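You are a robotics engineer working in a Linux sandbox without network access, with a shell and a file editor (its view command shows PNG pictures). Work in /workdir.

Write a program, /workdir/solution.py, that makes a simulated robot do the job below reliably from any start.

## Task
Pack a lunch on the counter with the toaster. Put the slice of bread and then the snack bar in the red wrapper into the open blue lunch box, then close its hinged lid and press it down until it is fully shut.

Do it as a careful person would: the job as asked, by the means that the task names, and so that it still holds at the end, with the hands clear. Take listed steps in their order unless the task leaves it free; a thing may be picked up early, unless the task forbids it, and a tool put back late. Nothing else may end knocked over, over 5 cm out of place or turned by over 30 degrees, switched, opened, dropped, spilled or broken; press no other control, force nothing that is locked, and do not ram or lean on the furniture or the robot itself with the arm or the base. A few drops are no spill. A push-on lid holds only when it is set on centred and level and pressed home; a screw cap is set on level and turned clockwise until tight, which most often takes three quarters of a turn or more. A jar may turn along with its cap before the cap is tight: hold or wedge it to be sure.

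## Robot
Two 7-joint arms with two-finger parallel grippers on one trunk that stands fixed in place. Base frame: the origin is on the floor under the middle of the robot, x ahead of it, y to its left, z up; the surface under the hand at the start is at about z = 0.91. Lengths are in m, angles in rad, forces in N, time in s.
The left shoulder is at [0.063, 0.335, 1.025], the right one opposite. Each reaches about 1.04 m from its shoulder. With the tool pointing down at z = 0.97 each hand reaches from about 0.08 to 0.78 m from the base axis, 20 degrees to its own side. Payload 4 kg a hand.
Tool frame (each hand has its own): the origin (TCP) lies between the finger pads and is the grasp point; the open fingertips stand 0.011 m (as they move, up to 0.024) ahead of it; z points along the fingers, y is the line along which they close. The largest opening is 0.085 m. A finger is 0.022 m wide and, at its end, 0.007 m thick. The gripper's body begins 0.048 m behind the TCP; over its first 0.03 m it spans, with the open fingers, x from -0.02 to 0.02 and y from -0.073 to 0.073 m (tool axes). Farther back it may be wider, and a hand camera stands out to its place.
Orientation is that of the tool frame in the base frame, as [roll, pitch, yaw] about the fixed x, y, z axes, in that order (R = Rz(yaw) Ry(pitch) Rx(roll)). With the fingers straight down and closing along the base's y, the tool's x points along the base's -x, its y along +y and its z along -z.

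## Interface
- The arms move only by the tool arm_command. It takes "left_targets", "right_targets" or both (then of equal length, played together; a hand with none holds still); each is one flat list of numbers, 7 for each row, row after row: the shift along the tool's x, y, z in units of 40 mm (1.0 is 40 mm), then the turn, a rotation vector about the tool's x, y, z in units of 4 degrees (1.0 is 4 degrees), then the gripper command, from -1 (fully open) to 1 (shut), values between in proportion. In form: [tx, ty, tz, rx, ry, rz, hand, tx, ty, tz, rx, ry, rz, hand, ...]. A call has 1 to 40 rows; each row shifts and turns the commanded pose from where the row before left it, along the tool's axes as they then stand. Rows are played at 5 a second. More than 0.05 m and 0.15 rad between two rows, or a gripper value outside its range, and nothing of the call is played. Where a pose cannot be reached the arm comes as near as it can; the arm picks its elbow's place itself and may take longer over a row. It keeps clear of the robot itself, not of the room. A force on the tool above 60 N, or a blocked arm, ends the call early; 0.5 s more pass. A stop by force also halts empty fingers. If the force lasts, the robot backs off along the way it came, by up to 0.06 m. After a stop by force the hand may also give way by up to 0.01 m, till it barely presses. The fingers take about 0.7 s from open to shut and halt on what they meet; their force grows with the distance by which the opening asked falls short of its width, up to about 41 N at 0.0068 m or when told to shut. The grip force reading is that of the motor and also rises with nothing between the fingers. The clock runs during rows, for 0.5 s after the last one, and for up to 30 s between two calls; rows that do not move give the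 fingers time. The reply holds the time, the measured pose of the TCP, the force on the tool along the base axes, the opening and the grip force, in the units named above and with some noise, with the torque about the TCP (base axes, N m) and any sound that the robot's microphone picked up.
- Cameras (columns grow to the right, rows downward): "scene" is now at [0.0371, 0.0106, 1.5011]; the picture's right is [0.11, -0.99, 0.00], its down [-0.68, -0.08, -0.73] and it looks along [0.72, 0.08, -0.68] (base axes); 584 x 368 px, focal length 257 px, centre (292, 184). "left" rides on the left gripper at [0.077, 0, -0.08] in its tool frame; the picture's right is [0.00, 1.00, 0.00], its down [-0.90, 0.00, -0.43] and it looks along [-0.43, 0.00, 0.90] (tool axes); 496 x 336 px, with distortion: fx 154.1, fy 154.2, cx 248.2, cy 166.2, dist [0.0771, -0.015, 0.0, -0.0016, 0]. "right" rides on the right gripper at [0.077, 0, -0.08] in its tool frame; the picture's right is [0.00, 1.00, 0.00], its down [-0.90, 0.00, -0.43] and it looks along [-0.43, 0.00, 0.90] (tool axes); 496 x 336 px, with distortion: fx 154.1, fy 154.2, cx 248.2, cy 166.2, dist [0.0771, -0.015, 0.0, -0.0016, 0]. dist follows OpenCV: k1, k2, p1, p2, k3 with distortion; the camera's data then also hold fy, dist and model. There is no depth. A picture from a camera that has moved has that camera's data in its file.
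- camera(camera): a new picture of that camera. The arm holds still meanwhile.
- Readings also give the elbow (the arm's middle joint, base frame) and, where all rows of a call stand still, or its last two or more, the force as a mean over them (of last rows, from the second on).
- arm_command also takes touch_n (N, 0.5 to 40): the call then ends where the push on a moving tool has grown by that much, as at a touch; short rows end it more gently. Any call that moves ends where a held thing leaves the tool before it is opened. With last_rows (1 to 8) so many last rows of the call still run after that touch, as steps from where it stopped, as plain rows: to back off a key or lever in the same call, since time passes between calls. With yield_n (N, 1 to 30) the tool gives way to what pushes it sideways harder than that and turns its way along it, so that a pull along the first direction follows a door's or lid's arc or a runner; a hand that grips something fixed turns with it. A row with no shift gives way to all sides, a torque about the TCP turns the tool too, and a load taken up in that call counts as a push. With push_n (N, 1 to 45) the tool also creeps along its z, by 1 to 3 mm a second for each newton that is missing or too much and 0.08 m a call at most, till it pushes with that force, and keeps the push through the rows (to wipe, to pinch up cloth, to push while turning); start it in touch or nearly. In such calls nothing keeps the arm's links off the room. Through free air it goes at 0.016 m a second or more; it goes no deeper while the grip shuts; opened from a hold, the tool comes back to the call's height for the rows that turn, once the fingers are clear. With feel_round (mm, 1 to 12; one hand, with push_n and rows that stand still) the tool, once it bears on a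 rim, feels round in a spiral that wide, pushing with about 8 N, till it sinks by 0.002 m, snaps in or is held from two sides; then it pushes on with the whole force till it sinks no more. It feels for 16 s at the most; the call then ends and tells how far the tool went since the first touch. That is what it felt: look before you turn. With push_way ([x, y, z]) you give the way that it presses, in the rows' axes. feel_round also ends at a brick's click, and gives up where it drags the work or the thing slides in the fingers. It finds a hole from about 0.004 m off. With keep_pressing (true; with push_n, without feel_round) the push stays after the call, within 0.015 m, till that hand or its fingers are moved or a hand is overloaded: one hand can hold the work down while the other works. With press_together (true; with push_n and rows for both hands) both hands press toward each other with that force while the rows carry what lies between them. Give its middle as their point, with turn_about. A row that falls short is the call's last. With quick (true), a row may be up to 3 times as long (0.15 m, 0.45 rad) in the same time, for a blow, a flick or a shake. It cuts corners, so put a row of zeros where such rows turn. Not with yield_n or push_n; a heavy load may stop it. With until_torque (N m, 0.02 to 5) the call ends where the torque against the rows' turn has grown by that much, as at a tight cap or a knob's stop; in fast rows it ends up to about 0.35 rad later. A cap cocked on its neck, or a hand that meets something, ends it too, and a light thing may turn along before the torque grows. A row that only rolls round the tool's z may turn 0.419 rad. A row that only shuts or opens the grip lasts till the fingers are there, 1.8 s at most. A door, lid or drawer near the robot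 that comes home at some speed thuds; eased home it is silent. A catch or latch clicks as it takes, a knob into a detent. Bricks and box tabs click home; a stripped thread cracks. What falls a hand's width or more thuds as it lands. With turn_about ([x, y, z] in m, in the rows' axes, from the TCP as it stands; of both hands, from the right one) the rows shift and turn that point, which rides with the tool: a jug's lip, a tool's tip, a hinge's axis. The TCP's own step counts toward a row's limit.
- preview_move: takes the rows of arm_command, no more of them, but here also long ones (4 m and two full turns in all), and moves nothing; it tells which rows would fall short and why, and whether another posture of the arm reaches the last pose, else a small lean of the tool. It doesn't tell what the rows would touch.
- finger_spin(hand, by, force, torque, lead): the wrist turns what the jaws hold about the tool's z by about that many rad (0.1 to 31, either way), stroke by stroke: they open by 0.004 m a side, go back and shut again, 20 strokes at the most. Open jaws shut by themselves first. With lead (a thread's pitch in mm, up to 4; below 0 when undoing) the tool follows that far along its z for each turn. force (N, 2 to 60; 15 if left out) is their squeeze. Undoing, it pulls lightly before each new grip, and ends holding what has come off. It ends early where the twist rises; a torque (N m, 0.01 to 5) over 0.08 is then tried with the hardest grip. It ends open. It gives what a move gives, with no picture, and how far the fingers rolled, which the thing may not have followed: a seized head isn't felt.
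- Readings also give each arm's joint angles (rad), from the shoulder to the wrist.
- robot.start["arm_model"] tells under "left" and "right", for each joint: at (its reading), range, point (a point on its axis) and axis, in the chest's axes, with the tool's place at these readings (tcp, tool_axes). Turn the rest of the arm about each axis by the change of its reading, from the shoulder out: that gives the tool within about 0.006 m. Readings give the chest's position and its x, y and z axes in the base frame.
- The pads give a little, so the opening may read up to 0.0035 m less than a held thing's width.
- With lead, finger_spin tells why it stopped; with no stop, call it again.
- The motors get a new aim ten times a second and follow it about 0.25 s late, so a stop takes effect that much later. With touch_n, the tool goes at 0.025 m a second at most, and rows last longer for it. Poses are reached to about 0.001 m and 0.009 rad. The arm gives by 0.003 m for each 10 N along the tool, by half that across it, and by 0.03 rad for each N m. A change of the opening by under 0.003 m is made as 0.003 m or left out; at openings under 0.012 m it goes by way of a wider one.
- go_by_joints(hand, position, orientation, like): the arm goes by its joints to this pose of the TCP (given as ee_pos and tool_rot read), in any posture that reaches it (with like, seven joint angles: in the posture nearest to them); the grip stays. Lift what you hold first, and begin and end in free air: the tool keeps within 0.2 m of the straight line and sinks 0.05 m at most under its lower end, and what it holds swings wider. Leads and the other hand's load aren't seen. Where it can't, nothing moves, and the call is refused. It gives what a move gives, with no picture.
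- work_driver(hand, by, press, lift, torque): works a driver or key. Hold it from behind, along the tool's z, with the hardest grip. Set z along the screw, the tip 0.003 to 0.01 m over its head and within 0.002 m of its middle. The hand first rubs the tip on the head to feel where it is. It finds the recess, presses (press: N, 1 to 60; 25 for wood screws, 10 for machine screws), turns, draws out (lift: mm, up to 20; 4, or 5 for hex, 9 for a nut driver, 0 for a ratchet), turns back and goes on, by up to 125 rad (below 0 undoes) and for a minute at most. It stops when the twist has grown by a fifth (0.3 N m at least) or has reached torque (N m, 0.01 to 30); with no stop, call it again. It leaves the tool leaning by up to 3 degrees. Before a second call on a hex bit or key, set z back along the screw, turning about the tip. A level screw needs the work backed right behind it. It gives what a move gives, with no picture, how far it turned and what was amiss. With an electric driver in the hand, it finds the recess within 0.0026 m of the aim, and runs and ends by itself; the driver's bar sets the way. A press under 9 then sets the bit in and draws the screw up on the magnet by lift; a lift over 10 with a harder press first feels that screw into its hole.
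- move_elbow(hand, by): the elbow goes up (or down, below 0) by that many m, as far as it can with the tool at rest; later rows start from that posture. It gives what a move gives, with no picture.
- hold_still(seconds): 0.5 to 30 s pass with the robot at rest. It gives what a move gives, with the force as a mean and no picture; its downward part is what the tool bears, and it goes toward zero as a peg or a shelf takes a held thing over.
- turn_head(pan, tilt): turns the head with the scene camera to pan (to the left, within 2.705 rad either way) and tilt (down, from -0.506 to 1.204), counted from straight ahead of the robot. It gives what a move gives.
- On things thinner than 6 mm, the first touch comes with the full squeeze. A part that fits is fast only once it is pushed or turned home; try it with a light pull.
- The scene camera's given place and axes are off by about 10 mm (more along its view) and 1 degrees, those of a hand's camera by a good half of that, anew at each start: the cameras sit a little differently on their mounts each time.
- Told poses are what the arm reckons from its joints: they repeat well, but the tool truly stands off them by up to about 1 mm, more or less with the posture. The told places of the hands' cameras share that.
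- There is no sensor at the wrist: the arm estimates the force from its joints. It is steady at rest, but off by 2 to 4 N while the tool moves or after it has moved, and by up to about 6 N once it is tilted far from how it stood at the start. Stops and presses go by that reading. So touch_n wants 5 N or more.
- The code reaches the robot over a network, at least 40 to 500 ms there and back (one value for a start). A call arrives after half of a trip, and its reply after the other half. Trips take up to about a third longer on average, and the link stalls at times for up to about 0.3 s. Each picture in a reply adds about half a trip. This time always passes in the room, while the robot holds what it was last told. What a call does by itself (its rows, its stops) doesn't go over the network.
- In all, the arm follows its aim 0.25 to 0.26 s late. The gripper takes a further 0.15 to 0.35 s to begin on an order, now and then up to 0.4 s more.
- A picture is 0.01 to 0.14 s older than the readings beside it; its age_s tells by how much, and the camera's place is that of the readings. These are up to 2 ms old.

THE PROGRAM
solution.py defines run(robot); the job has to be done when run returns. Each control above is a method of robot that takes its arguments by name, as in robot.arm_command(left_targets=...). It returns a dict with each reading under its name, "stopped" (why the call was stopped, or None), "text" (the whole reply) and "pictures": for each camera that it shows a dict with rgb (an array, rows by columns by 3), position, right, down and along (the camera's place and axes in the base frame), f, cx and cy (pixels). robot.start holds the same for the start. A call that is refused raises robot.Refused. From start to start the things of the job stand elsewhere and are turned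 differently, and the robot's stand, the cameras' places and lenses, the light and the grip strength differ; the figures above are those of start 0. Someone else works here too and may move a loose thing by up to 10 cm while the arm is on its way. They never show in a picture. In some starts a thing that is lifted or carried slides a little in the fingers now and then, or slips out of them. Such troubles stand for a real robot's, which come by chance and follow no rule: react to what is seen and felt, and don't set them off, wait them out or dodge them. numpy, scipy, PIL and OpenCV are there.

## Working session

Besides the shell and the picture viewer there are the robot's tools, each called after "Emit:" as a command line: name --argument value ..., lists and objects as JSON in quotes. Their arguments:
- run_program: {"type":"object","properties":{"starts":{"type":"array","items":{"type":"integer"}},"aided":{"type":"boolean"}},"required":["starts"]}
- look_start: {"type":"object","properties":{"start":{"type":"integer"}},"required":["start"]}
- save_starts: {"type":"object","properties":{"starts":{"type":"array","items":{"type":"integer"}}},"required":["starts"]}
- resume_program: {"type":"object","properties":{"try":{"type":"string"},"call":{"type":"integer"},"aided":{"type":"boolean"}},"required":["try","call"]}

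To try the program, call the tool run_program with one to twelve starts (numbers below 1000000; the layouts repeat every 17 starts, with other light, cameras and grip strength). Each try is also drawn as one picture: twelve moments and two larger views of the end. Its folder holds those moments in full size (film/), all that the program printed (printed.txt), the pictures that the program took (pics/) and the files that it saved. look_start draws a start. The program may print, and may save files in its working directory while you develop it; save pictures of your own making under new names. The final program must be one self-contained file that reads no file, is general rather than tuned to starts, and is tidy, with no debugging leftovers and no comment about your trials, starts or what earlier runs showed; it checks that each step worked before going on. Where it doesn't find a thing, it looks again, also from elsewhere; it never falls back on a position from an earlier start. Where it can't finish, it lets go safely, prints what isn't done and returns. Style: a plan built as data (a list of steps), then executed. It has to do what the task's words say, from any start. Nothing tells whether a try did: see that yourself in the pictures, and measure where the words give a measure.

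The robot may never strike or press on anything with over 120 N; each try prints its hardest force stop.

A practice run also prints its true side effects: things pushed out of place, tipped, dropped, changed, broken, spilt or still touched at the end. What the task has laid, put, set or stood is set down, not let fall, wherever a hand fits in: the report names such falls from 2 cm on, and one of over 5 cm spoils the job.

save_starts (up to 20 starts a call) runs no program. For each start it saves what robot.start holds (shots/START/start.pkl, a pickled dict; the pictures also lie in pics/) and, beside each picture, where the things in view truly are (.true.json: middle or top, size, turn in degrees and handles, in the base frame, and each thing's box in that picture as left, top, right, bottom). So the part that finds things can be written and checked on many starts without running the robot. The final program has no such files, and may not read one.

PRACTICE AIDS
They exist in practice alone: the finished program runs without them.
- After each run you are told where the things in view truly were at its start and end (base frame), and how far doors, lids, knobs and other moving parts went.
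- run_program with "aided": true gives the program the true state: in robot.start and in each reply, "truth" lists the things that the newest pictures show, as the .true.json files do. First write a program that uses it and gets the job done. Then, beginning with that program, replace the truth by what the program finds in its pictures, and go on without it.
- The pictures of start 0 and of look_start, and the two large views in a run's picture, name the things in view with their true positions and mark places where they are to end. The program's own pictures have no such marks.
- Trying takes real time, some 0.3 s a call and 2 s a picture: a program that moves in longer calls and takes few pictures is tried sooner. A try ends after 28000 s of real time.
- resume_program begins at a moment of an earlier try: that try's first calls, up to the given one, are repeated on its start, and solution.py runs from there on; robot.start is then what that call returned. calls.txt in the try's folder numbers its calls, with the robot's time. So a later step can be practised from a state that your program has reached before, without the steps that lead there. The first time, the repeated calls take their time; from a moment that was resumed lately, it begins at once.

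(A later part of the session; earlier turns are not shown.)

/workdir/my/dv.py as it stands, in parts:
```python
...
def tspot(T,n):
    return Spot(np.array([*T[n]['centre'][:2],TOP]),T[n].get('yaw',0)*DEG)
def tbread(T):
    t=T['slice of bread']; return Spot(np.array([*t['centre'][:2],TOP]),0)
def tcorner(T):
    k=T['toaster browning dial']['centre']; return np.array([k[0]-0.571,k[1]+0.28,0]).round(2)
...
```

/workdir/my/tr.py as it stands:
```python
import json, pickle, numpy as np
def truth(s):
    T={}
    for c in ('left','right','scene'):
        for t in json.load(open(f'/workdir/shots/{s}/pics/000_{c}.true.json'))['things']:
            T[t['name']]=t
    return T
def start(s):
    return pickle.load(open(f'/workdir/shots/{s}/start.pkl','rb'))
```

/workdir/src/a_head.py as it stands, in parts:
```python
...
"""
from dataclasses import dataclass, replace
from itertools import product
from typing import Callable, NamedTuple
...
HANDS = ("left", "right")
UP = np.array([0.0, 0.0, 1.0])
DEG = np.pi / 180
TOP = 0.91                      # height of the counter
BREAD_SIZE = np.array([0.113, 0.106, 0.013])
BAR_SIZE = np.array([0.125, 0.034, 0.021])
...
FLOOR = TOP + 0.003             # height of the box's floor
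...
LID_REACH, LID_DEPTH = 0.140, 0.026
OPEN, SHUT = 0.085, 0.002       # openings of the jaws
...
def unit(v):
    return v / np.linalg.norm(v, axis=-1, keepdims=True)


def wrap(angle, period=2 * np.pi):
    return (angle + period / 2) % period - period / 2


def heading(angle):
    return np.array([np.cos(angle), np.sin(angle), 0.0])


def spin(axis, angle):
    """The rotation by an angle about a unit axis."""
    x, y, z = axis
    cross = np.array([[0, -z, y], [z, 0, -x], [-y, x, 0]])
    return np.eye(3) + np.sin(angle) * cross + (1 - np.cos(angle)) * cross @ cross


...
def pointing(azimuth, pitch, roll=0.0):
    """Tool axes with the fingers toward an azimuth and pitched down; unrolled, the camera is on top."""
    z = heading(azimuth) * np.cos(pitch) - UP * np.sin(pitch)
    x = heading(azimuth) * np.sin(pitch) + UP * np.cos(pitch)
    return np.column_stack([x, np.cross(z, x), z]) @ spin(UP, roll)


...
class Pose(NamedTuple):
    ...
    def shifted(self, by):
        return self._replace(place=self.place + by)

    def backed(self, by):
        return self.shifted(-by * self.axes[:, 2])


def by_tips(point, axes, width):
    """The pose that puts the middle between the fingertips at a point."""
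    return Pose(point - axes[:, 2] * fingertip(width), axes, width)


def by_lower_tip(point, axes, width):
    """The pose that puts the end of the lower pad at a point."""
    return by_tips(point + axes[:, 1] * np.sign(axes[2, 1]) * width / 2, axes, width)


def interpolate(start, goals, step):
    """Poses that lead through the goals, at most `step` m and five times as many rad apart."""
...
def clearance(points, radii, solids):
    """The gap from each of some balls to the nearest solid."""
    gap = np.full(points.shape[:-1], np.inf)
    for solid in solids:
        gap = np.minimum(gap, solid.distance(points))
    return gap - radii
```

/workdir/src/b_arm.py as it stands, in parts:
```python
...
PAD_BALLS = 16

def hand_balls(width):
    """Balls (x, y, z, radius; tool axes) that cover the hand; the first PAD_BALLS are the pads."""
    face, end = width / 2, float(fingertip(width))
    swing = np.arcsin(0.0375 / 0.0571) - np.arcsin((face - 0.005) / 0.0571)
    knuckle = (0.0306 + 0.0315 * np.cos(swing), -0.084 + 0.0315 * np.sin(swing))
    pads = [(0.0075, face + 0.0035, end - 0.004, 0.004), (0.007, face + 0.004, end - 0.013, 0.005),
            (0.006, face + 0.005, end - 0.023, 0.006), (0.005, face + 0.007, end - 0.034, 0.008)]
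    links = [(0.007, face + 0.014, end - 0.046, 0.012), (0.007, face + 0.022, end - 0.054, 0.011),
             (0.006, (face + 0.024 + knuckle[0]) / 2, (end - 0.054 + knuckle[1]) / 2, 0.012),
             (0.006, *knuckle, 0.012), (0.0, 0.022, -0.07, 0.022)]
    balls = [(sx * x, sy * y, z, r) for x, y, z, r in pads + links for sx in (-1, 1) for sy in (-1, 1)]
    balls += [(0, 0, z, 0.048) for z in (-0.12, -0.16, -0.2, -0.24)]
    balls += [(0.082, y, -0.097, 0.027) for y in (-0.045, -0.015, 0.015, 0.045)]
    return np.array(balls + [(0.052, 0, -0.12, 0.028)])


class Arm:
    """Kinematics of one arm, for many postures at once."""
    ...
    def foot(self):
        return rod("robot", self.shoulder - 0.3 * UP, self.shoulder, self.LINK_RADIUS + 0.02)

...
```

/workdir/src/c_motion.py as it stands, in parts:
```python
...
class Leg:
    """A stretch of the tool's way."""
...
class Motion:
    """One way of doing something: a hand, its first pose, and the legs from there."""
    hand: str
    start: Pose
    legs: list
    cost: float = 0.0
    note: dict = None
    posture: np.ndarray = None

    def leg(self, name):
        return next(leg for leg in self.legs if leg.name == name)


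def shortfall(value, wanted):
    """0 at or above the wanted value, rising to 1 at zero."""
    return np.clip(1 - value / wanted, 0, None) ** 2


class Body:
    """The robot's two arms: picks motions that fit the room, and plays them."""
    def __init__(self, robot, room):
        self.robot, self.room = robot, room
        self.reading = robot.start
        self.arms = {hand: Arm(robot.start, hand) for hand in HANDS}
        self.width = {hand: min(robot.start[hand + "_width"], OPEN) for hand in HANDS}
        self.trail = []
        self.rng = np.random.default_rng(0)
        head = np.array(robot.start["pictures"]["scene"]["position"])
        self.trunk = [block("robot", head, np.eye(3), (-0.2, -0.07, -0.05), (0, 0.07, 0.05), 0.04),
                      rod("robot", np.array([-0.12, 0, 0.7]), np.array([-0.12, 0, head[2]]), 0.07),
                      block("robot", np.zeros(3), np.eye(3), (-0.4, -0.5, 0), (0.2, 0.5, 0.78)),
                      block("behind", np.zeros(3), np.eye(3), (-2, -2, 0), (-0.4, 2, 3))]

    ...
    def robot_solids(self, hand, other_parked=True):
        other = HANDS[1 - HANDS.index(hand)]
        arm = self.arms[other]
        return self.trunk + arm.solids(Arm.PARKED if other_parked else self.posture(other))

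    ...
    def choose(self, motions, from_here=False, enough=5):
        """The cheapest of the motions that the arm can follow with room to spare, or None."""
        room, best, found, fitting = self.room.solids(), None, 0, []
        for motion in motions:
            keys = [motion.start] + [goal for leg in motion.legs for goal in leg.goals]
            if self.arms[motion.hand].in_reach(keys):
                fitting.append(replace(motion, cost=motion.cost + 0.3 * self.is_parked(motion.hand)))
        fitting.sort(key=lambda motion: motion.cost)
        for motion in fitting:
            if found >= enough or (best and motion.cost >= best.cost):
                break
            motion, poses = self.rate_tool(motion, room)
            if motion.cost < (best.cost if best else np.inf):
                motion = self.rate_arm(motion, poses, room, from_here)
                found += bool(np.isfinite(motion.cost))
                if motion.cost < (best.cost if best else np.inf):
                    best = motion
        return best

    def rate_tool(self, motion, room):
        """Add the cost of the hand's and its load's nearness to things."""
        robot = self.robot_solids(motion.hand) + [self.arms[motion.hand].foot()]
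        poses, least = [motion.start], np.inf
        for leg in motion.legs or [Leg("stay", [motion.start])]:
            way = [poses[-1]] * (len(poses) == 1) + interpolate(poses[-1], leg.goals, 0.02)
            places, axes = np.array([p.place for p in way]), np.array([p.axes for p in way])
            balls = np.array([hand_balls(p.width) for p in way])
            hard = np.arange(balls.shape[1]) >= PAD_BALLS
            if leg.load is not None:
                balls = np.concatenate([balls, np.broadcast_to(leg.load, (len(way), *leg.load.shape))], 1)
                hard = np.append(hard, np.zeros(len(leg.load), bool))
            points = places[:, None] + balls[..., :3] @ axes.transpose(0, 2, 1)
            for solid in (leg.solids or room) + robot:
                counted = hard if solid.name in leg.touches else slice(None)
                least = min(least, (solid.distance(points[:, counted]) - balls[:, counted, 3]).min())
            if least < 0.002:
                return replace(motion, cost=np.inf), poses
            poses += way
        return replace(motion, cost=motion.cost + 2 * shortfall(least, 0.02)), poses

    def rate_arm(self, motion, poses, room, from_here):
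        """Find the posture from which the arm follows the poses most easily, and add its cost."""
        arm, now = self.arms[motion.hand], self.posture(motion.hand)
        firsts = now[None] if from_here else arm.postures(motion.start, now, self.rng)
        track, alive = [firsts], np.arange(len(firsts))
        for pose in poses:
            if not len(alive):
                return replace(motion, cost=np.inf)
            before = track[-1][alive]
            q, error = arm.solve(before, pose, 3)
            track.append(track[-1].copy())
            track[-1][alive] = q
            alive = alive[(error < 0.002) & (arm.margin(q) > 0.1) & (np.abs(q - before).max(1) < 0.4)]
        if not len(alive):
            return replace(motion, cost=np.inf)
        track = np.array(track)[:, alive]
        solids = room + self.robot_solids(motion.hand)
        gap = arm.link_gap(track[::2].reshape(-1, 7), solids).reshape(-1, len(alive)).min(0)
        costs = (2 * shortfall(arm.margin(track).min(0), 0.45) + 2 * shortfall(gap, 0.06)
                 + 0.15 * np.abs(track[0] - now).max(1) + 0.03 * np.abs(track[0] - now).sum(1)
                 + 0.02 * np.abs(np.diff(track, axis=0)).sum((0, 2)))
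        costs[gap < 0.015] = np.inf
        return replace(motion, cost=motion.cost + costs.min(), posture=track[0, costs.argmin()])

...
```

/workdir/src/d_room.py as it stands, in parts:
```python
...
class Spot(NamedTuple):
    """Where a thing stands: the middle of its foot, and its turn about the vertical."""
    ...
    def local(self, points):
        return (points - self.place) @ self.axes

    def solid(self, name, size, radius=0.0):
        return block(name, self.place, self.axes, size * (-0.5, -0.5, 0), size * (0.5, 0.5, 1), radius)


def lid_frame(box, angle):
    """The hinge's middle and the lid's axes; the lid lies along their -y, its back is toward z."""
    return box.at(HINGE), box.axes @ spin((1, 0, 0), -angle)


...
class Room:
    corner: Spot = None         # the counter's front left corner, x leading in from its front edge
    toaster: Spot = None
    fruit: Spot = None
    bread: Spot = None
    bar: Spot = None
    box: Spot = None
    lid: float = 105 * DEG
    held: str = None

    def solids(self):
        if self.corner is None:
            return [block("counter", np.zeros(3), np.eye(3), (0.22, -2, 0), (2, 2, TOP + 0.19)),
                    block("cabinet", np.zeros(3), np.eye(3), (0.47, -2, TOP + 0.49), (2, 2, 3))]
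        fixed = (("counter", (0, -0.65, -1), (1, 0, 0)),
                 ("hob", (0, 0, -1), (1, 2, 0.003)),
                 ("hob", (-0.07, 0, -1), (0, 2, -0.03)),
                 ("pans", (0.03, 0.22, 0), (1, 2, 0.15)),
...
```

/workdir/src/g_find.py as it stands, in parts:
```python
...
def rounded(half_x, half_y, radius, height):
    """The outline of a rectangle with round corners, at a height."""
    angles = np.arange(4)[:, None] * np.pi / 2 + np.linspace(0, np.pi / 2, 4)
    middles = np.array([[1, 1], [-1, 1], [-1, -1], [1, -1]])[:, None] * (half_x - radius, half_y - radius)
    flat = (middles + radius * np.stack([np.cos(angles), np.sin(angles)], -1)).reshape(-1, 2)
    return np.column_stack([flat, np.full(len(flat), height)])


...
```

```bash
cd /workdir/src
python3 - <<'E'
s=open('b_arm.py').read()
s=s.replace("def hand_balls(width):","@lru_cache\ndef hand_balls(width):")
open('b_arm.py','w').write(s)
s=open('a_head.py').read()
s=s.replace("from itertools import product","from functools import lru_cache\nfrom itertools import product").replace("from dataclasses import dataclass, replace","from collections import Counter\nfrom dataclasses import dataclass, replace")
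open('a_head.py','w').write(s)
s=open('c_motion.py').read()
a=s.index("    def rate_tool"); b=s.index("    def rate_arm")
s=s[:a]+'''    def rate_tool(self, motion, room):
        """Add the cost of the hand's and its load's nearness to things."""
        robot = self.robot_solids(motion.hand) + [self.arms[motion.hand].foot()]
        poses, least = [motion.start], np.inf
        for leg in motion.legs or [Leg("stay", [motion.start])]:
            way = poses[-1:] + interpolate(poses[-1], leg.goals, 0.02)
            places, axes = np.array([p.place for p in way]), np.array([p.axes for p in way])
            solids = (leg.solids or room) + robot
            untouched = [solid for solid in solids if solid.name not in leg.touches]

            def gaps(balls, solids):
                points = places[:, None] + balls[..., :3] @ axes.transpose(0, 2, 1)
                return clearance(points, balls[..., 3], solids).min(1)

            hand = np.array([hand_balls(p.width) for p in way])
            gap = np.minimum(gaps(hand[:, :PAD_BALLS], untouched), gaps(hand[:, PAD_BALLS:], solids))
            if leg.load is not None:
                load = gaps(leg.load, untouched)
                gap = np.minimum(gap, load + max(0, 0.006 - load[0]))
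            least = min(least, gap[1:].min())
            if least < 0.003:
                return replace(motion, cost=np.inf), poses
            poses += way[1:]
        return replace(motion, cost=motion.cost + 2 * shortfall(least, 0.025)), poses

'''+s[b:]
s=s.replace("    note: dict = None\n","    grip: tuple = None          # how the hand holds what the motion picks up\n")
s=s.replace("        self.trail = []\n","")
s=s.replace('''    def leg(self, name):
        return next(leg for leg in self.legs if leg.name == name)
''','''    def part(self, *names):
        return [leg for leg in self.legs if leg.name in names]
''')
s=s.replace("        room, best, found, fitting = self.room.solids(), None, 0, []","        room, best, found, fitting = self.room.solids(), None, 0, []")
open('c_motion.py','w').write(s)
s=open('d_room.py').read()
s=s.replace("    held: str = None\n","    held: str = None            # the name of what a hand holds\n")
open('d_room.py','w').write(s)
E
cat > h_moves.py <<'E'

# ---------------------------------------------------------------- the ways of doing each thing

AZIMUTHS = np.arange(0, 360, 30) * DEG
ROLLS = np.array([0, 90, -90, 180]) * DEG
HAND_CAMERA = np.array([0.077, 0.0, -0.08])
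OVERHANG = 0.037                # of the slice beyond the counter's edge, when it is taken
SLICE_GRIP, BAR_GRIP = 0.010, 0.031
UNDER = ("counter", "hob")


def attitudes(pitches):
    """(cost, tool axes) for tools pitched down at these angles; the first angle is the best."""
    for pitch, azimuth in product(pitches, AZIMUTHS):
        for roll in ROLLS[:1] if pitch == 90 else ROLLS:
            yield abs(pitch - pitches[0]) / 100, pointing(azimuth, pitch * DEG, roll)


def carried(pose, points, radius):
    """Balls round points, in the axes of the tool that carries them."""
    return np.column_stack([(points - pose.place) @ pose.axes, np.full(len(points), radius)])


def lookouts(room, points, distance, avoid=()):
    """Poses from which a hand camera looks down on the points, away from camera places already used."""
    middle, solids = points.mean(0), [s for s in room.solids() if s.name in ("lid", "toaster")]
    for cost, axes in attitudes((75, 60, 45)):
        pose = Pose(middle, axes, OPEN).backed(distance)
        eye = pose.place + axes @ HAND_CAMERA
        rays = points + np.linspace(0.1, 1, 20)[:, None, None] * (eye - points)
        hidden = (clearance(rays, 0, solids).min(0) < 0).mean()
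        cost += 4 * hidden + 3 * (1 - unit(eye - middle)[2])
        if all(np.linalg.norm(eye - place) > 0.08 for place in avoid):
            yield from (Motion(hand, pose, [], cost) for hand in HANDS)


def drags(bread, goal, height, hands=HANDS, depth=0.0025):
    """Ways to slide the slice to a spot with two fingertips on top of it, ending side by side along goal's y."""
    turn = wrap(goal.yaw - bread.yaw)
    cover = np.array(list(product(np.linspace(-0.043, 0.043, 4), np.linspace(-0.039, 0.039, 4), [0.0])))
    along = goal.local(bread.place)
    for end_yaw, via in product((0, np.pi), (None, (along[0], 0, 0), (0, along[1], 0))):
        def tips(place, part):
            axes = pointing(goal.yaw + end_yaw - turn * (1 - part), np.pi / 2)
            return by_tips(np.array([*place[:2], height - depth]), axes, 0.045)

        first, last = tips(bread.place, 0), tips(goal.place, 1)
        middle = tips(bread.place + (goal.place - bread.place) / 3, 0) if via is None else tips(goal.at(via), 0)
        load = carried(first, bread.at(cover), 0.014)
        touches = UNDER + ("bread",) + ("box",) * (height > TOP + BREAD_SIZE[2])
        legs = [Leg("lower", [first.shifted(0.008 * UP)], 0.015, touches),
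                Leg("touch", [first], 0.003, touches),
                Leg("drag", [middle, last], 0.006, touches, load),
                Leg("rise", [last.shifted(0.01 * UP), last.shifted(0.08 * UP)], 0.015, touches)]
        yield from (Motion(hand, first.shifted(0.07 * UP), legs, 0.3 * (via is not None)) for hand in hands)


class Edgewise(NamedTuple):
    """How a slice lies at the counter's edge."""
    near: np.ndarray            # the middle of the side that faces the robot
    azimuth: float              # from there into the slice
    length: float
    overhang: float


def edgewise(bread, corner):
    quarter = int(np.round((corner.yaw - bread.yaw) / (np.pi / 2)))
    azimuth, length = bread.yaw + quarter * np.pi / 2, 0.099 if quarter % 2 else BREAD_SIZE[0]
    near = bread.place - heading(azimuth) * length / 2
    return Edgewise(near, float(wrap(azimuth)), length, -corner.local(near)[0])


class SliceGrip(NamedTuple):
    """The slice held by its faces: the hand is rolled to one side and skewed about the pads' normal."""
    hand: str
    roll: float
    skew: float
    length: float
    DEPTH = 0.026

    def pose(self, far, azimuth, slope, pitch, width, lean=0.0):
        """The hand when the slice rises at a slope from its far edge; the pads are at a pitch."""
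        square = spin(heading(azimuth), lean) @ pointing(azimuth, pitch, self.roll)
        near = far + spin(heading(azimuth), lean) @ (np.sin(slope) * UP - np.cos(slope) * heading(azimuth)) * (
            self.length - 0.004)
        return by_lower_tip(near + self.DEPTH * square[:, 2], square @ spin((0, 1, 0), self.skew), width)

    def load(self):
        """Balls round the slice as it hangs from the fingers."""
        pose = self.pose(np.zeros(3), 0, 75 * DEG, 50 * DEG, SLICE_GRIP)
        points = product([-0.012], (-0.034, 0, 0.034), np.linspace(0.02, self.length - 0.02, 3))
        return carried(pose, np.array(list(points)), 0.021)


def carries(start, end, box, load):
    """(cost, leg) for ways from a pose to one over the box: straight, round the lid, or over it."""
    risen = start.shifted(UP * max(0, end.place[2] - start.place[2]))
    gates = [end.shifted(box.axes @ by) for by in ((0.18, 0, 0), (-0.18, 0, 0))]
    ways = [(0, [risen]), *((0.4, [risen, gate]) for gate in gates),
            (0.9, [risen.shifted(0.135 * UP), end.shifted(0.135 * UP)])]
    if np.linalg.norm((end.place - start.place)[:2]) < 0.04:
        ways = [(0, [])]
    return [(cost, Leg("carry", goals + [end], 0.02, ("bread",), load)) for cost, goals in ways]


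def lays(grip, start, box, leans=(0,)):
    """(cost, legs) for ways to carry the slice from a pose and lay it down along the box."""
    for end, lean in product((0, np.pi), leans):
        azimuth = box.yaw + end
        far = box.place + 0.078 * heading(azimuth) + (FLOOR - TOP) * UP

        def at(slope, pitch, width, lean=lean):
            return grip.pose(far, azimuth, slope * DEG, pitch * DEG, width, lean * DEG)

        flat = at(17, 65, 0.045)
        drawn = flat.shifted(-0.024 * heading(azimuth))
        legs = [Leg("lower", [at(70, 55, SLICE_GRIP)], 0.008, UNDER),
                Leg("slope", [at(slope, 55, SLICE_GRIP) for slope in (65, 60, 55, 50, 45)], 0.02, UNDER),
                Leg("open", [at(45, 55, width) for width in np.linspace(0.016, 0.045, 6)], 0.02, UNDER),
                Leg("flatten", [at(45 - 2.8 * i, 55 + i, 0.045) for i in range(1, 11)], 0.02, UNDER),
                Leg("draw", [drawn], 0.004, UNDER),
                Leg("leave", [drawn.backed(0.05), drawn.backed(0.1).shifted(0.03 * UP)], 0.015, UNDER)]
        for cost, carry in carries(start, at(70, 55, SLICE_GRIP).shifted(0.075 * UP), box, grip.load()):
            yield cost + abs(lean) / 8, [carry] + legs


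def scoops(room, bread):
    """Ways to take the overhanging slice, each with a way on into the box."""
    edge = edgewise(bread, room.corner)
    far = edge.near + (edge.length - 0.004) * heading(edge.azimuth)
    below = -0.008 * pointing(edge.azimuth, 45 * DEG)[:, 0]
    ahead = pointing(edge.azimuth, 45 * DEG)[:, 2]
    touches = UNDER + ("bread",)
    for roll, skew in product((-90 * DEG, 90 * DEG), np.array([0, 12, -12, 24, -24]) * DEG):
        grip = SliceGrip(None, roll, skew, edge.length)

        def at(slope, width):
            return grip.pose(far, edge.azimuth, slope * DEG, 45 * DEG, width)

        under = at(0, 0.065).shifted(below)
        clear = at(35, SLICE_GRIP).shifted(0.05 * UP + 0.04 * heading(edge.azimuth))
        legs = [Leg("enter", [under], 0.01, ("bread",), [s for s in [None]][0]),
                Leg("lift", [at(slope, 0.065) for slope in np.linspace(3, 35, 12)], 0.02, ("bread",)),
                Leg("close", [at(35, w) for w in (*np.linspace(0.059, 0.018, 8), *[SLICE_GRIP] * 4)], 0.02, touches),
                Leg("clear", [clear], 0.01, touches)]
        for (cost, onward), hand in product(lays(grip, clear, room.box), HANDS):
            yield Motion(hand, under.shifted(-0.06 * ahead), legs + onward, cost + abs(skew), grip._replace(hand=hand))


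class BarGrip(NamedTuple):
    """The bar held by its sides: the middle of its foot and its axes, in the tool's axes."""
    hand: str
    place: np.ndarray
    axes: np.ndarray

    def pose(self, spot, width=BAR_GRIP):
        axes = spot.axes @ self.axes.T
        return Pose(spot.place - axes @ self.place, axes, width)

    def load(self):
        points = np.array([(x, 0, 0.0105) for x in np.linspace(-0.046, 0.046, 5)])
        return np.column_stack([self.place + points @ self.axes.T, np.full(5, 0.019)])


def set_downs(grip, start, goals, box):
    """(cost, legs) for ways to carry the bar from a pose to one of the goals, given as (cost, spot)."""
    for (cost, goal), end in product(goals, (0, np.pi)):
        down = grip.pose(Spot(goal.place, goal.yaw + end))
        opened, touches = down._replace(width=0.05), UNDER + ("bread", "bar")
        legs = [Leg("lower", [down.shifted(0.012 * UP)], 0.01, touches), Leg("set", [down], 0.003, touches),
                Leg("open", [down._replace(width=0.038)] * 3 + [opened] * 2, 0.02, touches),
                Leg("leave", [opened.shifted(0.04 * UP), opened.shifted(0.05 * UP).backed(0.06)], 0.015, touches)]
        over = down.shifted((TOP + 0.078 - goal.place[2]) * UP)
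        for extra, carry in carries(start, over, box, grip.load()):
            yield cost + extra, [carry._replace_touches() if False else replace(carry, touches=("bread", "bar"))] + legs


def bar_picks(room, goals):
    """Ways to take the bar, each with a way on to one of the goals."""
    bar, touches = room.bar, UNDER + ("bar",) + ("bread",) * (room.bar.place[2] > TOP + 0.005)
    for pitch, end, roll, along in product((90, 75, 60, 48), (0, np.pi), (0, np.pi), (0, 0.02, -0.02)):
        if pitch == 90 and roll:
            continue
        axes, slant = pointing(bar.yaw + end, pitch * DEG, roll), np.cos(pitch * DEG)
        tips = bar.at((along, 0, 0.0035 + 0.011 * slant)) + 0.008 * slant * heading(bar.yaw + end)
        shut = by_tips(tips, axes, BAR_SIZE[1])._replace(width=BAR_GRIP)
        around, lifted = shut._replace(width=0.054), shut.shifted(0.035 * UP)
        grip = BarGrip(None, (bar.place - shut.place) @ axes, axes.T @ bar.axes)
        legs = [Leg("lower onto", [around.shifted(0.025 * UP)], 0.015, touches),
                Leg("straddle", [around], 0.005, touches),
                Leg("close", [shut._replace(width=0.04)] * 2 + [shut] * 4, 0.02, touches),
                Leg("lift", [lifted], 0.008, touches)]
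        start = around.shifted(0.04 * UP).backed(0.04)
        for (cost, onward), hand in product(set_downs(grip, lifted, goals, room.box), HANDS):
            yield Motion(hand, start, legs + onward, cost + (90 - pitch) / 100 + 25 * abs(along),
                         grip._replace(hand=hand))


def lid_pushes(room):
    """Ways to push the lid over with the shut fingertips from behind."""
    angles = np.linspace(room.lid, max(room.lid - 65 * DEG, 12 * DEG), 6)
    rooms = [replace(room, lid=angle).solids() for angle in angles]
    for (cost, axes), aside in product(attitudes((55, 40, 70)), (0, 0.05, -0.05)):
        def behind(angle, gap):
            hinge, lid = lid_frame(room.box, angle)
            return by_tips(hinge + lid @ (aside, -0.118, LID_DEPTH + gap), axes, SHUT)

        near, last = behind(room.lid, 0.035), behind(angles[-1], 0.008)
        legs = [Leg("enter", [near], 0.015), Leg("meet", [behind(room.lid, 0.008)], 0.006, ("lid",))]
        legs += [Leg("push", [behind(angle, 0.008)], 0.006, ("lid",), None, solids)
                 for angle, solids in zip(angles[1:], rooms[1:])]
        legs.append(Leg("leave", [last.shifted(0.03 * UP).backed(0.07)], 0.02, ("lid",), None, rooms[-1]))
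        back = lid_frame(room.box, room.lid)[1][:, 2]
        cost += 6 * abs(aside) + 3 * max(0, axes[:, 2] @ back)
        yield from (Motion(hand, near.backed(0.06), legs, cost) for hand in HANDS)


def lid_presses(room):
    """Ways to set the shut fingertips on the lid, near its catch."""
    hinge, lid = lid_frame(room.box, room.lid)
    for cost, axes in attitudes((90, 78, 66, 55)):
        near = by_tips(hinge + lid @ (0, -0.12, LID_DEPTH + 0.014), axes, SHUT)
        legs = [Leg("lower", [near], 0.01, ("lid",)), Leg("press", [near.shifted(-0.02 * UP)], 0.01, ("lid",))]
        yield from (Motion(hand, near.backed(0.08), legs, 2 * cost) for hand in HANDS)

E
python3 - <<'E'
s=open('h_moves.py').read()
s=s.replace('''0.01, ("bread",), [s for s in [None]][0]),''','''0.01, ("bread",)),''')
s=s.replace('''[carry._replace_touches() if False else replace(carry, touches=("bread", "bar"))] + legs''','[carry] + legs')
s=s.replace('''def carries(start, end, box, load):''','''def carries(start, end, box, name, load):''').replace('0.02, ("bread",), load)) for cost','0.02, (name,), load)) for cost')
s=s.replace('box, grip.load()):\n            yield cost + abs','box, "bread", grip.load()):\n            yield cost + abs').replace('carries(start, over, box, grip.load())','carries(start, over, box, "bar", grip.load())')
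s=s.replace('''def drags(bread, goal, height, hands=HANDS, depth=0.0025):
    """Ways to slide the slice to a spot with two fingertips on top of it, ending side by side along goal's y."""''','''def drags(bread, goal, depth):
    """Ways to slide the slice to a spot with two fingertips on top of it."""
    height = bread.place[2] + BREAD_SIZE[2]''').replace("for hand in hands)","for hand in HANDS)").replace('("box",) * (height > TOP + BREAD_SIZE[2])','("box",) * bool(bread.place[2] > TOP)').replace('("bread",) * (room.bar.place[2] > TOP + 0.005)','("bread",) * bool(room.bar.place[2] > TOP)')
open('h_moves.py','w').write(s)
E
cat > ../my/t6.py <<'E'
from dv import *
from tr import truth,start
YAW={0:-13,3:0,7:146,8:-171,9:-24,11:82}
class FR:
    def __init__(s,st): s.start=st
def setup(s):
    T=truth(s); d=tcorner(T)
    c=np.array(T['slice of bread']['corners']); e=c[0]-c[1]
    room=Room(corner=Spot(np.array([0.328,0.16,TOP])+d,0),toaster=Spot(np.array([0.712,-0.25,TOP])+d,0),fruit=tspot(T,'lime'),bar=tspot(T,'snack bar'),box=tspot(T,'lunch box'),bread=Spot(tbread(T).place,YAW.get(s,np.arctan2(e[1],e[0])/DEG)*DEG))
    st=dict(start(s)); B=Body(FR(st),room); st['right_joint angles']=Arm.PARKED
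    return room,B
def desc(m,B):
    if m is None: return 'NONE'
    z=m.start.axes[:,2]
    return f"{m.hand[0]} c{m.cost:.2f} az{np.arctan2(z[1],z[0])/DEG:.0f} p{-np.arcsin(z[2])/DEG:.0f}"+(f" sk{m.grip.skew/DEG:.0f} r{m.grip.roll/DEG:.0f}" if isinstance(m.grip,SliceGrip) else '')+(f" n{len(m.part('carry')[0].goals)}" if m.part('carry') else '')
if __name__=='__main__':
  for s in map(int,sys.argv[1:]) if len(sys.argv)>1 else range(17):
    room,B=setup(s); out=[]; t=time.time()
    for y in (-0.07,-0.12):
        g=Spot(room.corner.at((0.0565-OVERHANG,y,0)),room.bread.yaw-wrap(room.bread.yaw,np.pi))
        out.append('drag '+desc(B.choose(drags(room.bread,g,0.0025)),B)); b0=room.bread; room.bread=g
        out.append('scoop '+desc(B.choose(scoops(room,g)),B)); room.bread=b0
    t1=time.time()-t; room.bread=None
    goals=[(abs(y)*10+abs(a),Spot(room.box.at((0,y,0.017)),room.box.yaw+a)) for y in (-0.01,-0.025) for a in (0,0.25,-0.25)]
    out.append('bar '+desc(B.choose(bar_picks(room,goals)),B)); t2=time.time()-t; room.bar=None
    out.append('look '+desc(B.choose(lookouts(room,room.box.at(rounded(0.09,0.055,0.01,0.016)),0.17)),B))
    out.append('lid '+desc(B.choose(lid_pushes(room)),B)); room.lid=0.045
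    out.append('press '+desc(B.choose(lid_presses(room)),B))
    print(s,' | '.join(out),f'{t1:.0f} {t2:.0f} {time.time()-t:.0f}s',flush=True)
E
cd ../my; export OMP_NUM_THREADS=1; (python3 t6.py 0 1 2 3 4 5 6 7 8 > o1.txt 2>&1 &  python3 t6.py 9 10 11 12 13 14 15 16 > o2.txt 2>&1; wait); cat o1.txt o2.txt
```

```text
0 drag l c0.17 az167 p90 | scoop NONE | drag l c0.17 az167 p90 | scoop NONE | bar l c2.55 az-90 p48 n3 | look l c0.56 az-60 p60 | lid NONE | press l c1.22 az-60 p66 2 5 6s
1 drag l c0.54 az-48 p90 | scoop NONE | drag l c0.50 az132 p90 | scoop NONE | bar l c2.79 az-21 p48 n3 | look l c0.51 az-90 p60 | lid l c2.52 az30 p40 | press l c1.58 az0 p55 2 4 5s
2 drag r c0.99 az109 p90 | scoop NONE | drag NONE | scoop NONE | bar NONE | look l c2.08 az30 p45 | lid l c1.72 az0 p40 | press l c1.94 az0 p55 1 9 10s
3 drag l c1.11 az180 p90 | scoop NONE | drag NONE | scoop NONE | bar l c3.45 az-108 p48 n3 | look l c0.94 az-90 p60 | lid l c1.02 az0 p55 | press l c1.64 az0 p55 2 15 17s
4 drag l c0.36 az-92 p90 | scoop NONE | drag NONE | scoop NONE | bar l c2.37 az-57 p60 n2 | look l c0.84 az0 p60 | lid NONE | press l c1.26 az0 p55 2 4 5s
5 drag r c1.24 az123 p90 | scoop NONE | drag r c1.26 az123 p90 | scoop NONE | bar NONE | look l c1.78 az-60 p60 | lid l c0.85 az0 p40 | press l c1.40 az-60 p55 1 1 2s
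6 drag l c0.37 az155 p90 | scoop NONE | drag l c0.35 az155 p90 | scoop NONE | bar l c2.09 az-93 p60 n3 | look l c0.49 az-90 p60 | lid NONE | press l c0.98 az-90 p66 2 5 7s
7 drag l c0.56 az-34 p90 | scoop NONE | drag l c0.53 az-34 p90 | scoop NONE | bar l c1.94 az-66 p60 n3 | look l c0.55 az-60 p60 | lid NONE | press l c1.12 az-90 p66 2 5 6s
8 drag l c0.17 az-171 p90 | scoop NONE | drag l c0.17 az-171 p90 | scoop NONE | bar NONE | look l c1.85 az30 p45 | lid l c0.88 az-60 p55 | press l c1.84 az-90 p66 2 6 8s
9 drag l c0.36 az156 p90 | scoop NONE | drag l c0.35 az156 p90 | scoop r c3.18 az0 p45 sk0 r-90 n2 | bar l c1.68 az34 p60 n3 | look l c0.51 az-60 p60 | lid NONE | press l c1.19 az0 p66 2 5 6s
10 drag NONE | scoop NONE | drag NONE | scoop NONE | bar l c5.74 az24 p48 n3 | look l c0.46 az-90 p60 | lid l c0.92 az0 p40 | press l c1.18 az-90 p66 1 9 11s
11 drag l c0.32 az-98 p90 | scoop NONE | drag l c0.32 az-98 p90 | scoop NONE | bar l c2.56 az-15 p60 n3 | look l c0.52 az-60 p60 | lid NONE | press l c1.07 az-60 p66 3 4 5s
12 drag l c0.31 az152 p90 | scoop NONE | drag l c0.30 az152 p90 | scoop NONE | bar l c1.85 az-10 p60 n3 | look l c0.48 az-90 p60 | lid NONE | press l c0.98 az-90 p66 3 5 6s
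13 drag l c0.27 az159 p90 | scoop NONE | drag l c1.68 az159 p90 | scoop NONE | bar l c5.04 az-60 p48 n3 | look l c0.49 az-90 p60 | lid l c1.36 az0 p55 | press l c1.19 az0 p55 2 9 10s
14 drag NONE | scoop NONE | drag NONE | scoop NONE | bar l c1.88 az-94 p60 n2 | look l c0.55 az-60 p60 | lid NONE | press l c0.92 az-60 p66 1 2 3s
15 drag l c0.19 az168 p90 | scoop NONE | drag l c0.19 az168 p90 | scoop NONE | bar l c1.70 az-79 p60 n2 | look l c0.87 az0 p60 | lid l c1.42 az-90 p55 | press l c1.27 az0 p55 3 6 8s
16 drag l c0.44 az-80 p90 | scoop NONE | drag l c0.44 az-80 p90 | scoop NONE | bar l c1.81 az-29 p48 n2 | look l c1.28 az-60 p75 | lid l c0.83 az-60 p55 | press l c1.81 az-60 p66 2 3 4s
```

```bash
cd /workdir; wc -l src/*; cat src/a_head.py src/b_arm.py
```

```text
  144 src/a_head.py
  115 src/b_arm.py
  232 src/c_motion.py
   63 src/d_room.py
   72 src/e_shot.py
   68 src/f_calib.py
  234 src/g_find.py
  226 src/h_moves.py
 1154 total
"""Pack a lunch: the bread, then the snack bar, go into the lunch box, and its lid is pressed shut.

The slice is too soft to be pinched off the counter, so it is slid a little over the counter's
front edge, taken there by its faces and laid down flat in the box. Every thing is found in the
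pictures and looked at again just before it is touched. PLAN, at the end, lists the steps.
"""
from collections import Counter
from dataclasses import dataclass, replace
from functools import lru_cache
from itertools import product
from typing import Callable, NamedTuple

import cv2
import numpy as np
from scipy.optimize import least_squares, minimize
from scipy.spatial.transform import Rotation

HANDS = ("left", "right")
UP = np.array([0.0, 0.0, 1.0])
DEG = np.pi / 180
TOP = 0.91                      # height of the counter

BREAD_SIZE = np.array([0.113, 0.106, 0.013])
BAR_SIZE = np.array([0.125, 0.034, 0.021])
BOX_SIZE = np.array([0.210, 0.138, 0.043])
TOASTER_SIZE = np.array([0.27, 0.17, 0.19])
FLOOR = TOP + 0.003             # height of the box's floor
HINGE = np.array([0.0, 0.071, 0.044])       # from the middle of the box's foot
LID_REACH, LID_DEPTH = 0.140, 0.026

OPEN, SHUT = 0.085, 0.002       # openings of the jaws


class Setback(Exception):
    """Something did not go as meant; the step has to be looked at afresh."""


# ---------------------------------------------------------------- geometry

def unit(v):
    return v / np.linalg.norm(v, axis=-1, keepdims=True)


def wrap(angle, period=2 * np.pi):
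    return (angle + period / 2) % period - period / 2


def heading(angle):
    return np.array([np.cos(angle), np.sin(angle), 0.0])


def spin(axis, angle):
    """The rotation by an angle about a unit axis."""
    x, y, z = axis
    cross = np.array([[0, -z, y], [z, 0, -x], [-y, x, 0]])
    return np.eye(3) + np.sin(angle) * cross + (1 - np.cos(angle)) * cross @ cross


def turn_between(a, b):
    """The rotation vector, in a's axes, that turns axes a into axes b."""
    return Rotation.from_matrix(a.T @ b).as_rotvec()


def pointing(azimuth, pitch, roll=0.0):
    """Tool axes with the fingers toward an azimuth and pitched down; unrolled, the camera is on top."""
    z = heading(azimuth) * np.cos(pitch) - UP * np.sin(pitch)
    x = heading(azimuth) * np.sin(pitch) + UP * np.cos(pitch)
    return np.column_stack([x, np.cross(z, x), z]) @ spin(UP, roll)


def fingertip(width):
    """How far the fingertips stand ahead of the TCP at an opening."""
    return np.sqrt(0.0571 ** 2 - (np.asarray(width) / 2 - 0.005) ** 2) - 0.0321


class Pose(NamedTuple):
    place: np.ndarray
    axes: np.ndarray
    width: float

    def shifted(self, by):
        return self._replace(place=self.place + by)

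    def backed(self, by):
        return self.shifted(-by * self.axes[:, 2])


def by_tips(point, axes, width):
    """The pose that puts the middle between the fingertips at a point."""
    return Pose(point - axes[:, 2] * fingertip(width), axes, width)


def by_lower_tip(point, axes, width):
    """The pose that puts the end of the lower pad at a point."""
    return by_tips(point + axes[:, 1] * np.sign(axes[2, 1]) * width / 2, axes, width)


def interpolate(start, goals, step):
    """Poses that lead through the goals, at most `step` m and five times as many rad apart."""
    poses = []
    for goal in goals:
        shift, turn = goal.place - start.place, turn_between(start.axes, goal.axes)
        angle = np.linalg.norm(turn)
        count = max(1, int(np.ceil(max(np.linalg.norm(shift) / step, angle / min(5 * step, 0.14)))))
        for part in np.arange(1, count + 1) / count:
            axes = start.axes @ spin(turn / max(angle, 1e-9), angle * part)
            poses.append(Pose(start.place + shift * part, axes, goal.width))
        start = goal
    return poses


class Solid(NamedTuple):
    """A block, grown all round by a radius."""
    name: str
    middle: np.ndarray
    half: np.ndarray
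    axes: np.ndarray = np.eye(3)
    radius: float = 0.0

    def distance(self, points):
        beyond = np.abs((points - self.middle) @ self.axes) - self.half
        outside = np.sqrt((np.maximum(beyond, 0) ** 2).sum(-1))
        return outside + np.minimum(beyond.max(-1), 0) - self.radius


def block(name, origin, axes, low, high, radius=0.0):
    """The solid between two corners that are given in a frame."""
    low, high = np.array(low, float), np.array(high, float)
    return Solid(name, origin + axes @ (low + high) / 2, (high - low) / 2, axes, radius)


def rod(name, a, b, radius):
    along = b - a
    axes = pointing(np.arctan2(along[1], along[0]), -np.arcsin(unit(along)[2]))
    return Solid(name, (a + b) / 2, UP * np.linalg.norm(along) / 2, axes, radius)


def clearance(points, radii, solids):
    """The gap from each of some balls to the nearest solid."""
    gap = np.full(points.shape[:-1], np.inf)
    for solid in solids:
        gap = np.minimum(gap, solid.distance(points))
    return gap - radii


# ---------------------------------------------------------------- the arms

PAD_BALLS = 16


@lru_cache
def hand_balls(width):
    """Balls (x, y, z, radius; tool axes) that cover the hand; the first PAD_BALLS are the pads."""
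    face, end = width / 2, float(fingertip(width))
    swing = np.arcsin(0.0375 / 0.0571) - np.arcsin((face - 0.005) / 0.0571)
    knuckle = (0.0306 + 0.0315 * np.cos(swing), -0.084 + 0.0315 * np.sin(swing))
    pads = [(0.0075, face + 0.0035, end - 0.004, 0.004), (0.007, face + 0.004, end - 0.013, 0.005),
            (0.006, face + 0.005, end - 0.023, 0.006), (0.005, face + 0.007, end - 0.034, 0.008)]
    links = [(0.007, face + 0.014, end - 0.046, 0.012), (0.007, face + 0.022, end - 0.054, 0.011),
             (0.006, (face + 0.024 + knuckle[0]) / 2, (end - 0.054 + knuckle[1]) / 2, 0.012),
             (0.006, *knuckle, 0.012), (0.0, 0.022, -0.07, 0.022)]
    balls = [(sx * x, sy * y, z, r) for x, y, z, r in pads + links for sx in (-1, 1) for sy in (-1, 1)]
    balls += [(0, 0, z, 0.048) for z in (-0.12, -0.16, -0.2, -0.24)]
    balls += [(0.082, y, -0.097, 0.027) for y in (-0.045, -0.015, 0.015, 0.045)]
    return np.array(balls + [(0.052, 0, -0.12, 0.028)])


class Arm:
    """Kinematics of one arm, for many postures at once."""
    LINK_RADIUS = 0.065
    PARKED = np.array([-1.25, 0.25, 0, 1.2, 0, 1.69, 1.5])      # swung out to the side

    def __init__(self, start, hand):
        model = start["arm_model"][hand]
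        chest, to_base = np.array(start["chest position"]), np.array(start["chest axes"]).T
        self.first = np.array(model["at"])
        self.low, self.high = np.array(model["range"]).T
        self.points = chest + np.array(model["point"]) @ to_base.T
        self.axes = unit(np.array(model["axis"]) @ to_base.T)
        self.tcp = chest + to_base @ model["tcp"]
        self.tool = Rotation.from_matrix(to_base @ np.array(model["tool_axes"]).T).as_matrix()
        self.cross = -np.cross(self.axes[:, None], np.eye(3))
        self.shoulder = self.points[1]
        self.wrist_back = np.linalg.norm(self.points[5] - self.tcp)

    def forward(self, q):
        """TCP, tool axes, and the points and axes of the joints."""
        angles = (q - self.first)[..., None, None]
        turns = np.eye(3) + np.sin(angles) * self.cross + (1 - np.cos(angles)) * (self.cross @ self.cross)
        frames = [turns[:, 0]]
        for i in range(1, 7):
            frames.append(frames[-1] @ turns[:, i])
        frames = np.stack(frames, 1)
        links = np.diff(np.vstack([self.points, self.tcp]), axis=0)
        ends = self.points[0] + np.cumsum(np.einsum("njab,jb->nja", frames, links), axis=1)
        points = np.concatenate([np.broadcast_to(self.points[0], (len(q), 1, 3)), ends[:, :-1]], 1)
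        return ends[:, -1], frames[:, -1] @ self.tool, points, np.einsum("njab,jb->nja", frames, self.axes)

    def solve(self, q, pose, rounds):
        """Least joint changes that bring postures to a pose, and the error that was left."""
        for _ in range(rounds):
            tcp, tool, points, axes = self.forward(q)
            turn = Rotation.from_matrix(pose.axes @ tool.transpose(0, 2, 1)).as_rotvec()
            error = np.hstack([pose.place - tcp, 0.3 * turn])
            rates = np.concatenate([np.cross(axes, tcp[:, None] - points), 0.3 * axes], 2)
            square = rates.transpose(0, 2, 1) @ rates + 1e-4 * np.eye(6)
            change = (rates @ np.linalg.solve(square, error[..., None]))[..., 0]
            q = q + change / np.maximum(1, np.abs(change).max(1, keepdims=True) / 0.5)
        return q, np.linalg.norm(error, axis=1)

    def apart(self, a, b):
        """How far the elbow or the hand of one posture is from that of another."""
        tcp, tool, points, _ = self.forward(np.array([a, b]))
        marks = np.stack([points[:, 3], points[:, 5], tcp, tcp + 0.1 * tool[..., 0]], 1)
        return np.linalg.norm(marks[0] - marks[1], axis=1).max()

    def margin(self, q):
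        return np.minimum(q - self.low, self.high - q).min(-1)

    def postures(self, pose, near, rng):
        """Distinct postures that reach a pose; the one that `near` leads to comes first."""
        seeds = np.vstack([near, rng.uniform(self.low, self.high, (90, 7))])
        q, error = self.solve(seeds, pose, 25)
        q = wrap(q)
        kept = []
        for posture in q[(error < 5e-4) & (self.margin(q) > 0.1)]:
            if all(np.abs(posture - other).max() > 0.25 for other in kept):
                kept.append(posture)
        return np.array(kept).reshape(-1, 7)

    def in_reach(self, poses):
        wrists = np.array([pose.backed(self.wrist_back).place for pose in poses])
        stretch = np.linalg.norm(wrists - self.shoulder, axis=1)
        return 0.26 < stretch.min() and stretch.max() < 0.728

    def link_gap(self, q, solids):
        """The gap between the arm's links and the solids, for each posture."""
        points = self.forward(q)[2]
        parts = np.linspace(0.2, 1, 5)[:, None]
        balls = [points[:, None, a] * (1 - parts) + points[:, None, b] * parts for a, b in ((1, 3), (3, 5))]
        return clearance(np.concatenate(balls, 1), self.LINK_RADIUS, solids).min(1)

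    def gap(self, q, width, solids):
        """The gap between the whole arm with its hand and the solids, for each posture."""
        tcp, tool = self.forward(q)[:2]
        balls = hand_balls(width)
        points = tcp[:, None] + balls[:, :3] @ tool.transpose(0, 2, 1)
        hand = clearance(points, balls[:, 3], solids + [self.foot()]).min(1)
        return np.minimum(hand, self.link_gap(q, solids))

    def foot(self):
        return rod("robot", self.shoulder - 0.3 * UP, self.shoulder, self.LINK_RADIUS + 0.02)

    def solids(self, q):
        """The arm in one posture, as the other arm has to keep clear of it."""
        tcp, _, points, _ = self.forward(q[None])
        joints = [points[0, 1], points[0, 3], points[0, 5], tcp[0]]
        return [self.foot()] + [rod("robot", a, b, 0.1) for a, b in zip(joints, joints[1:])]
```

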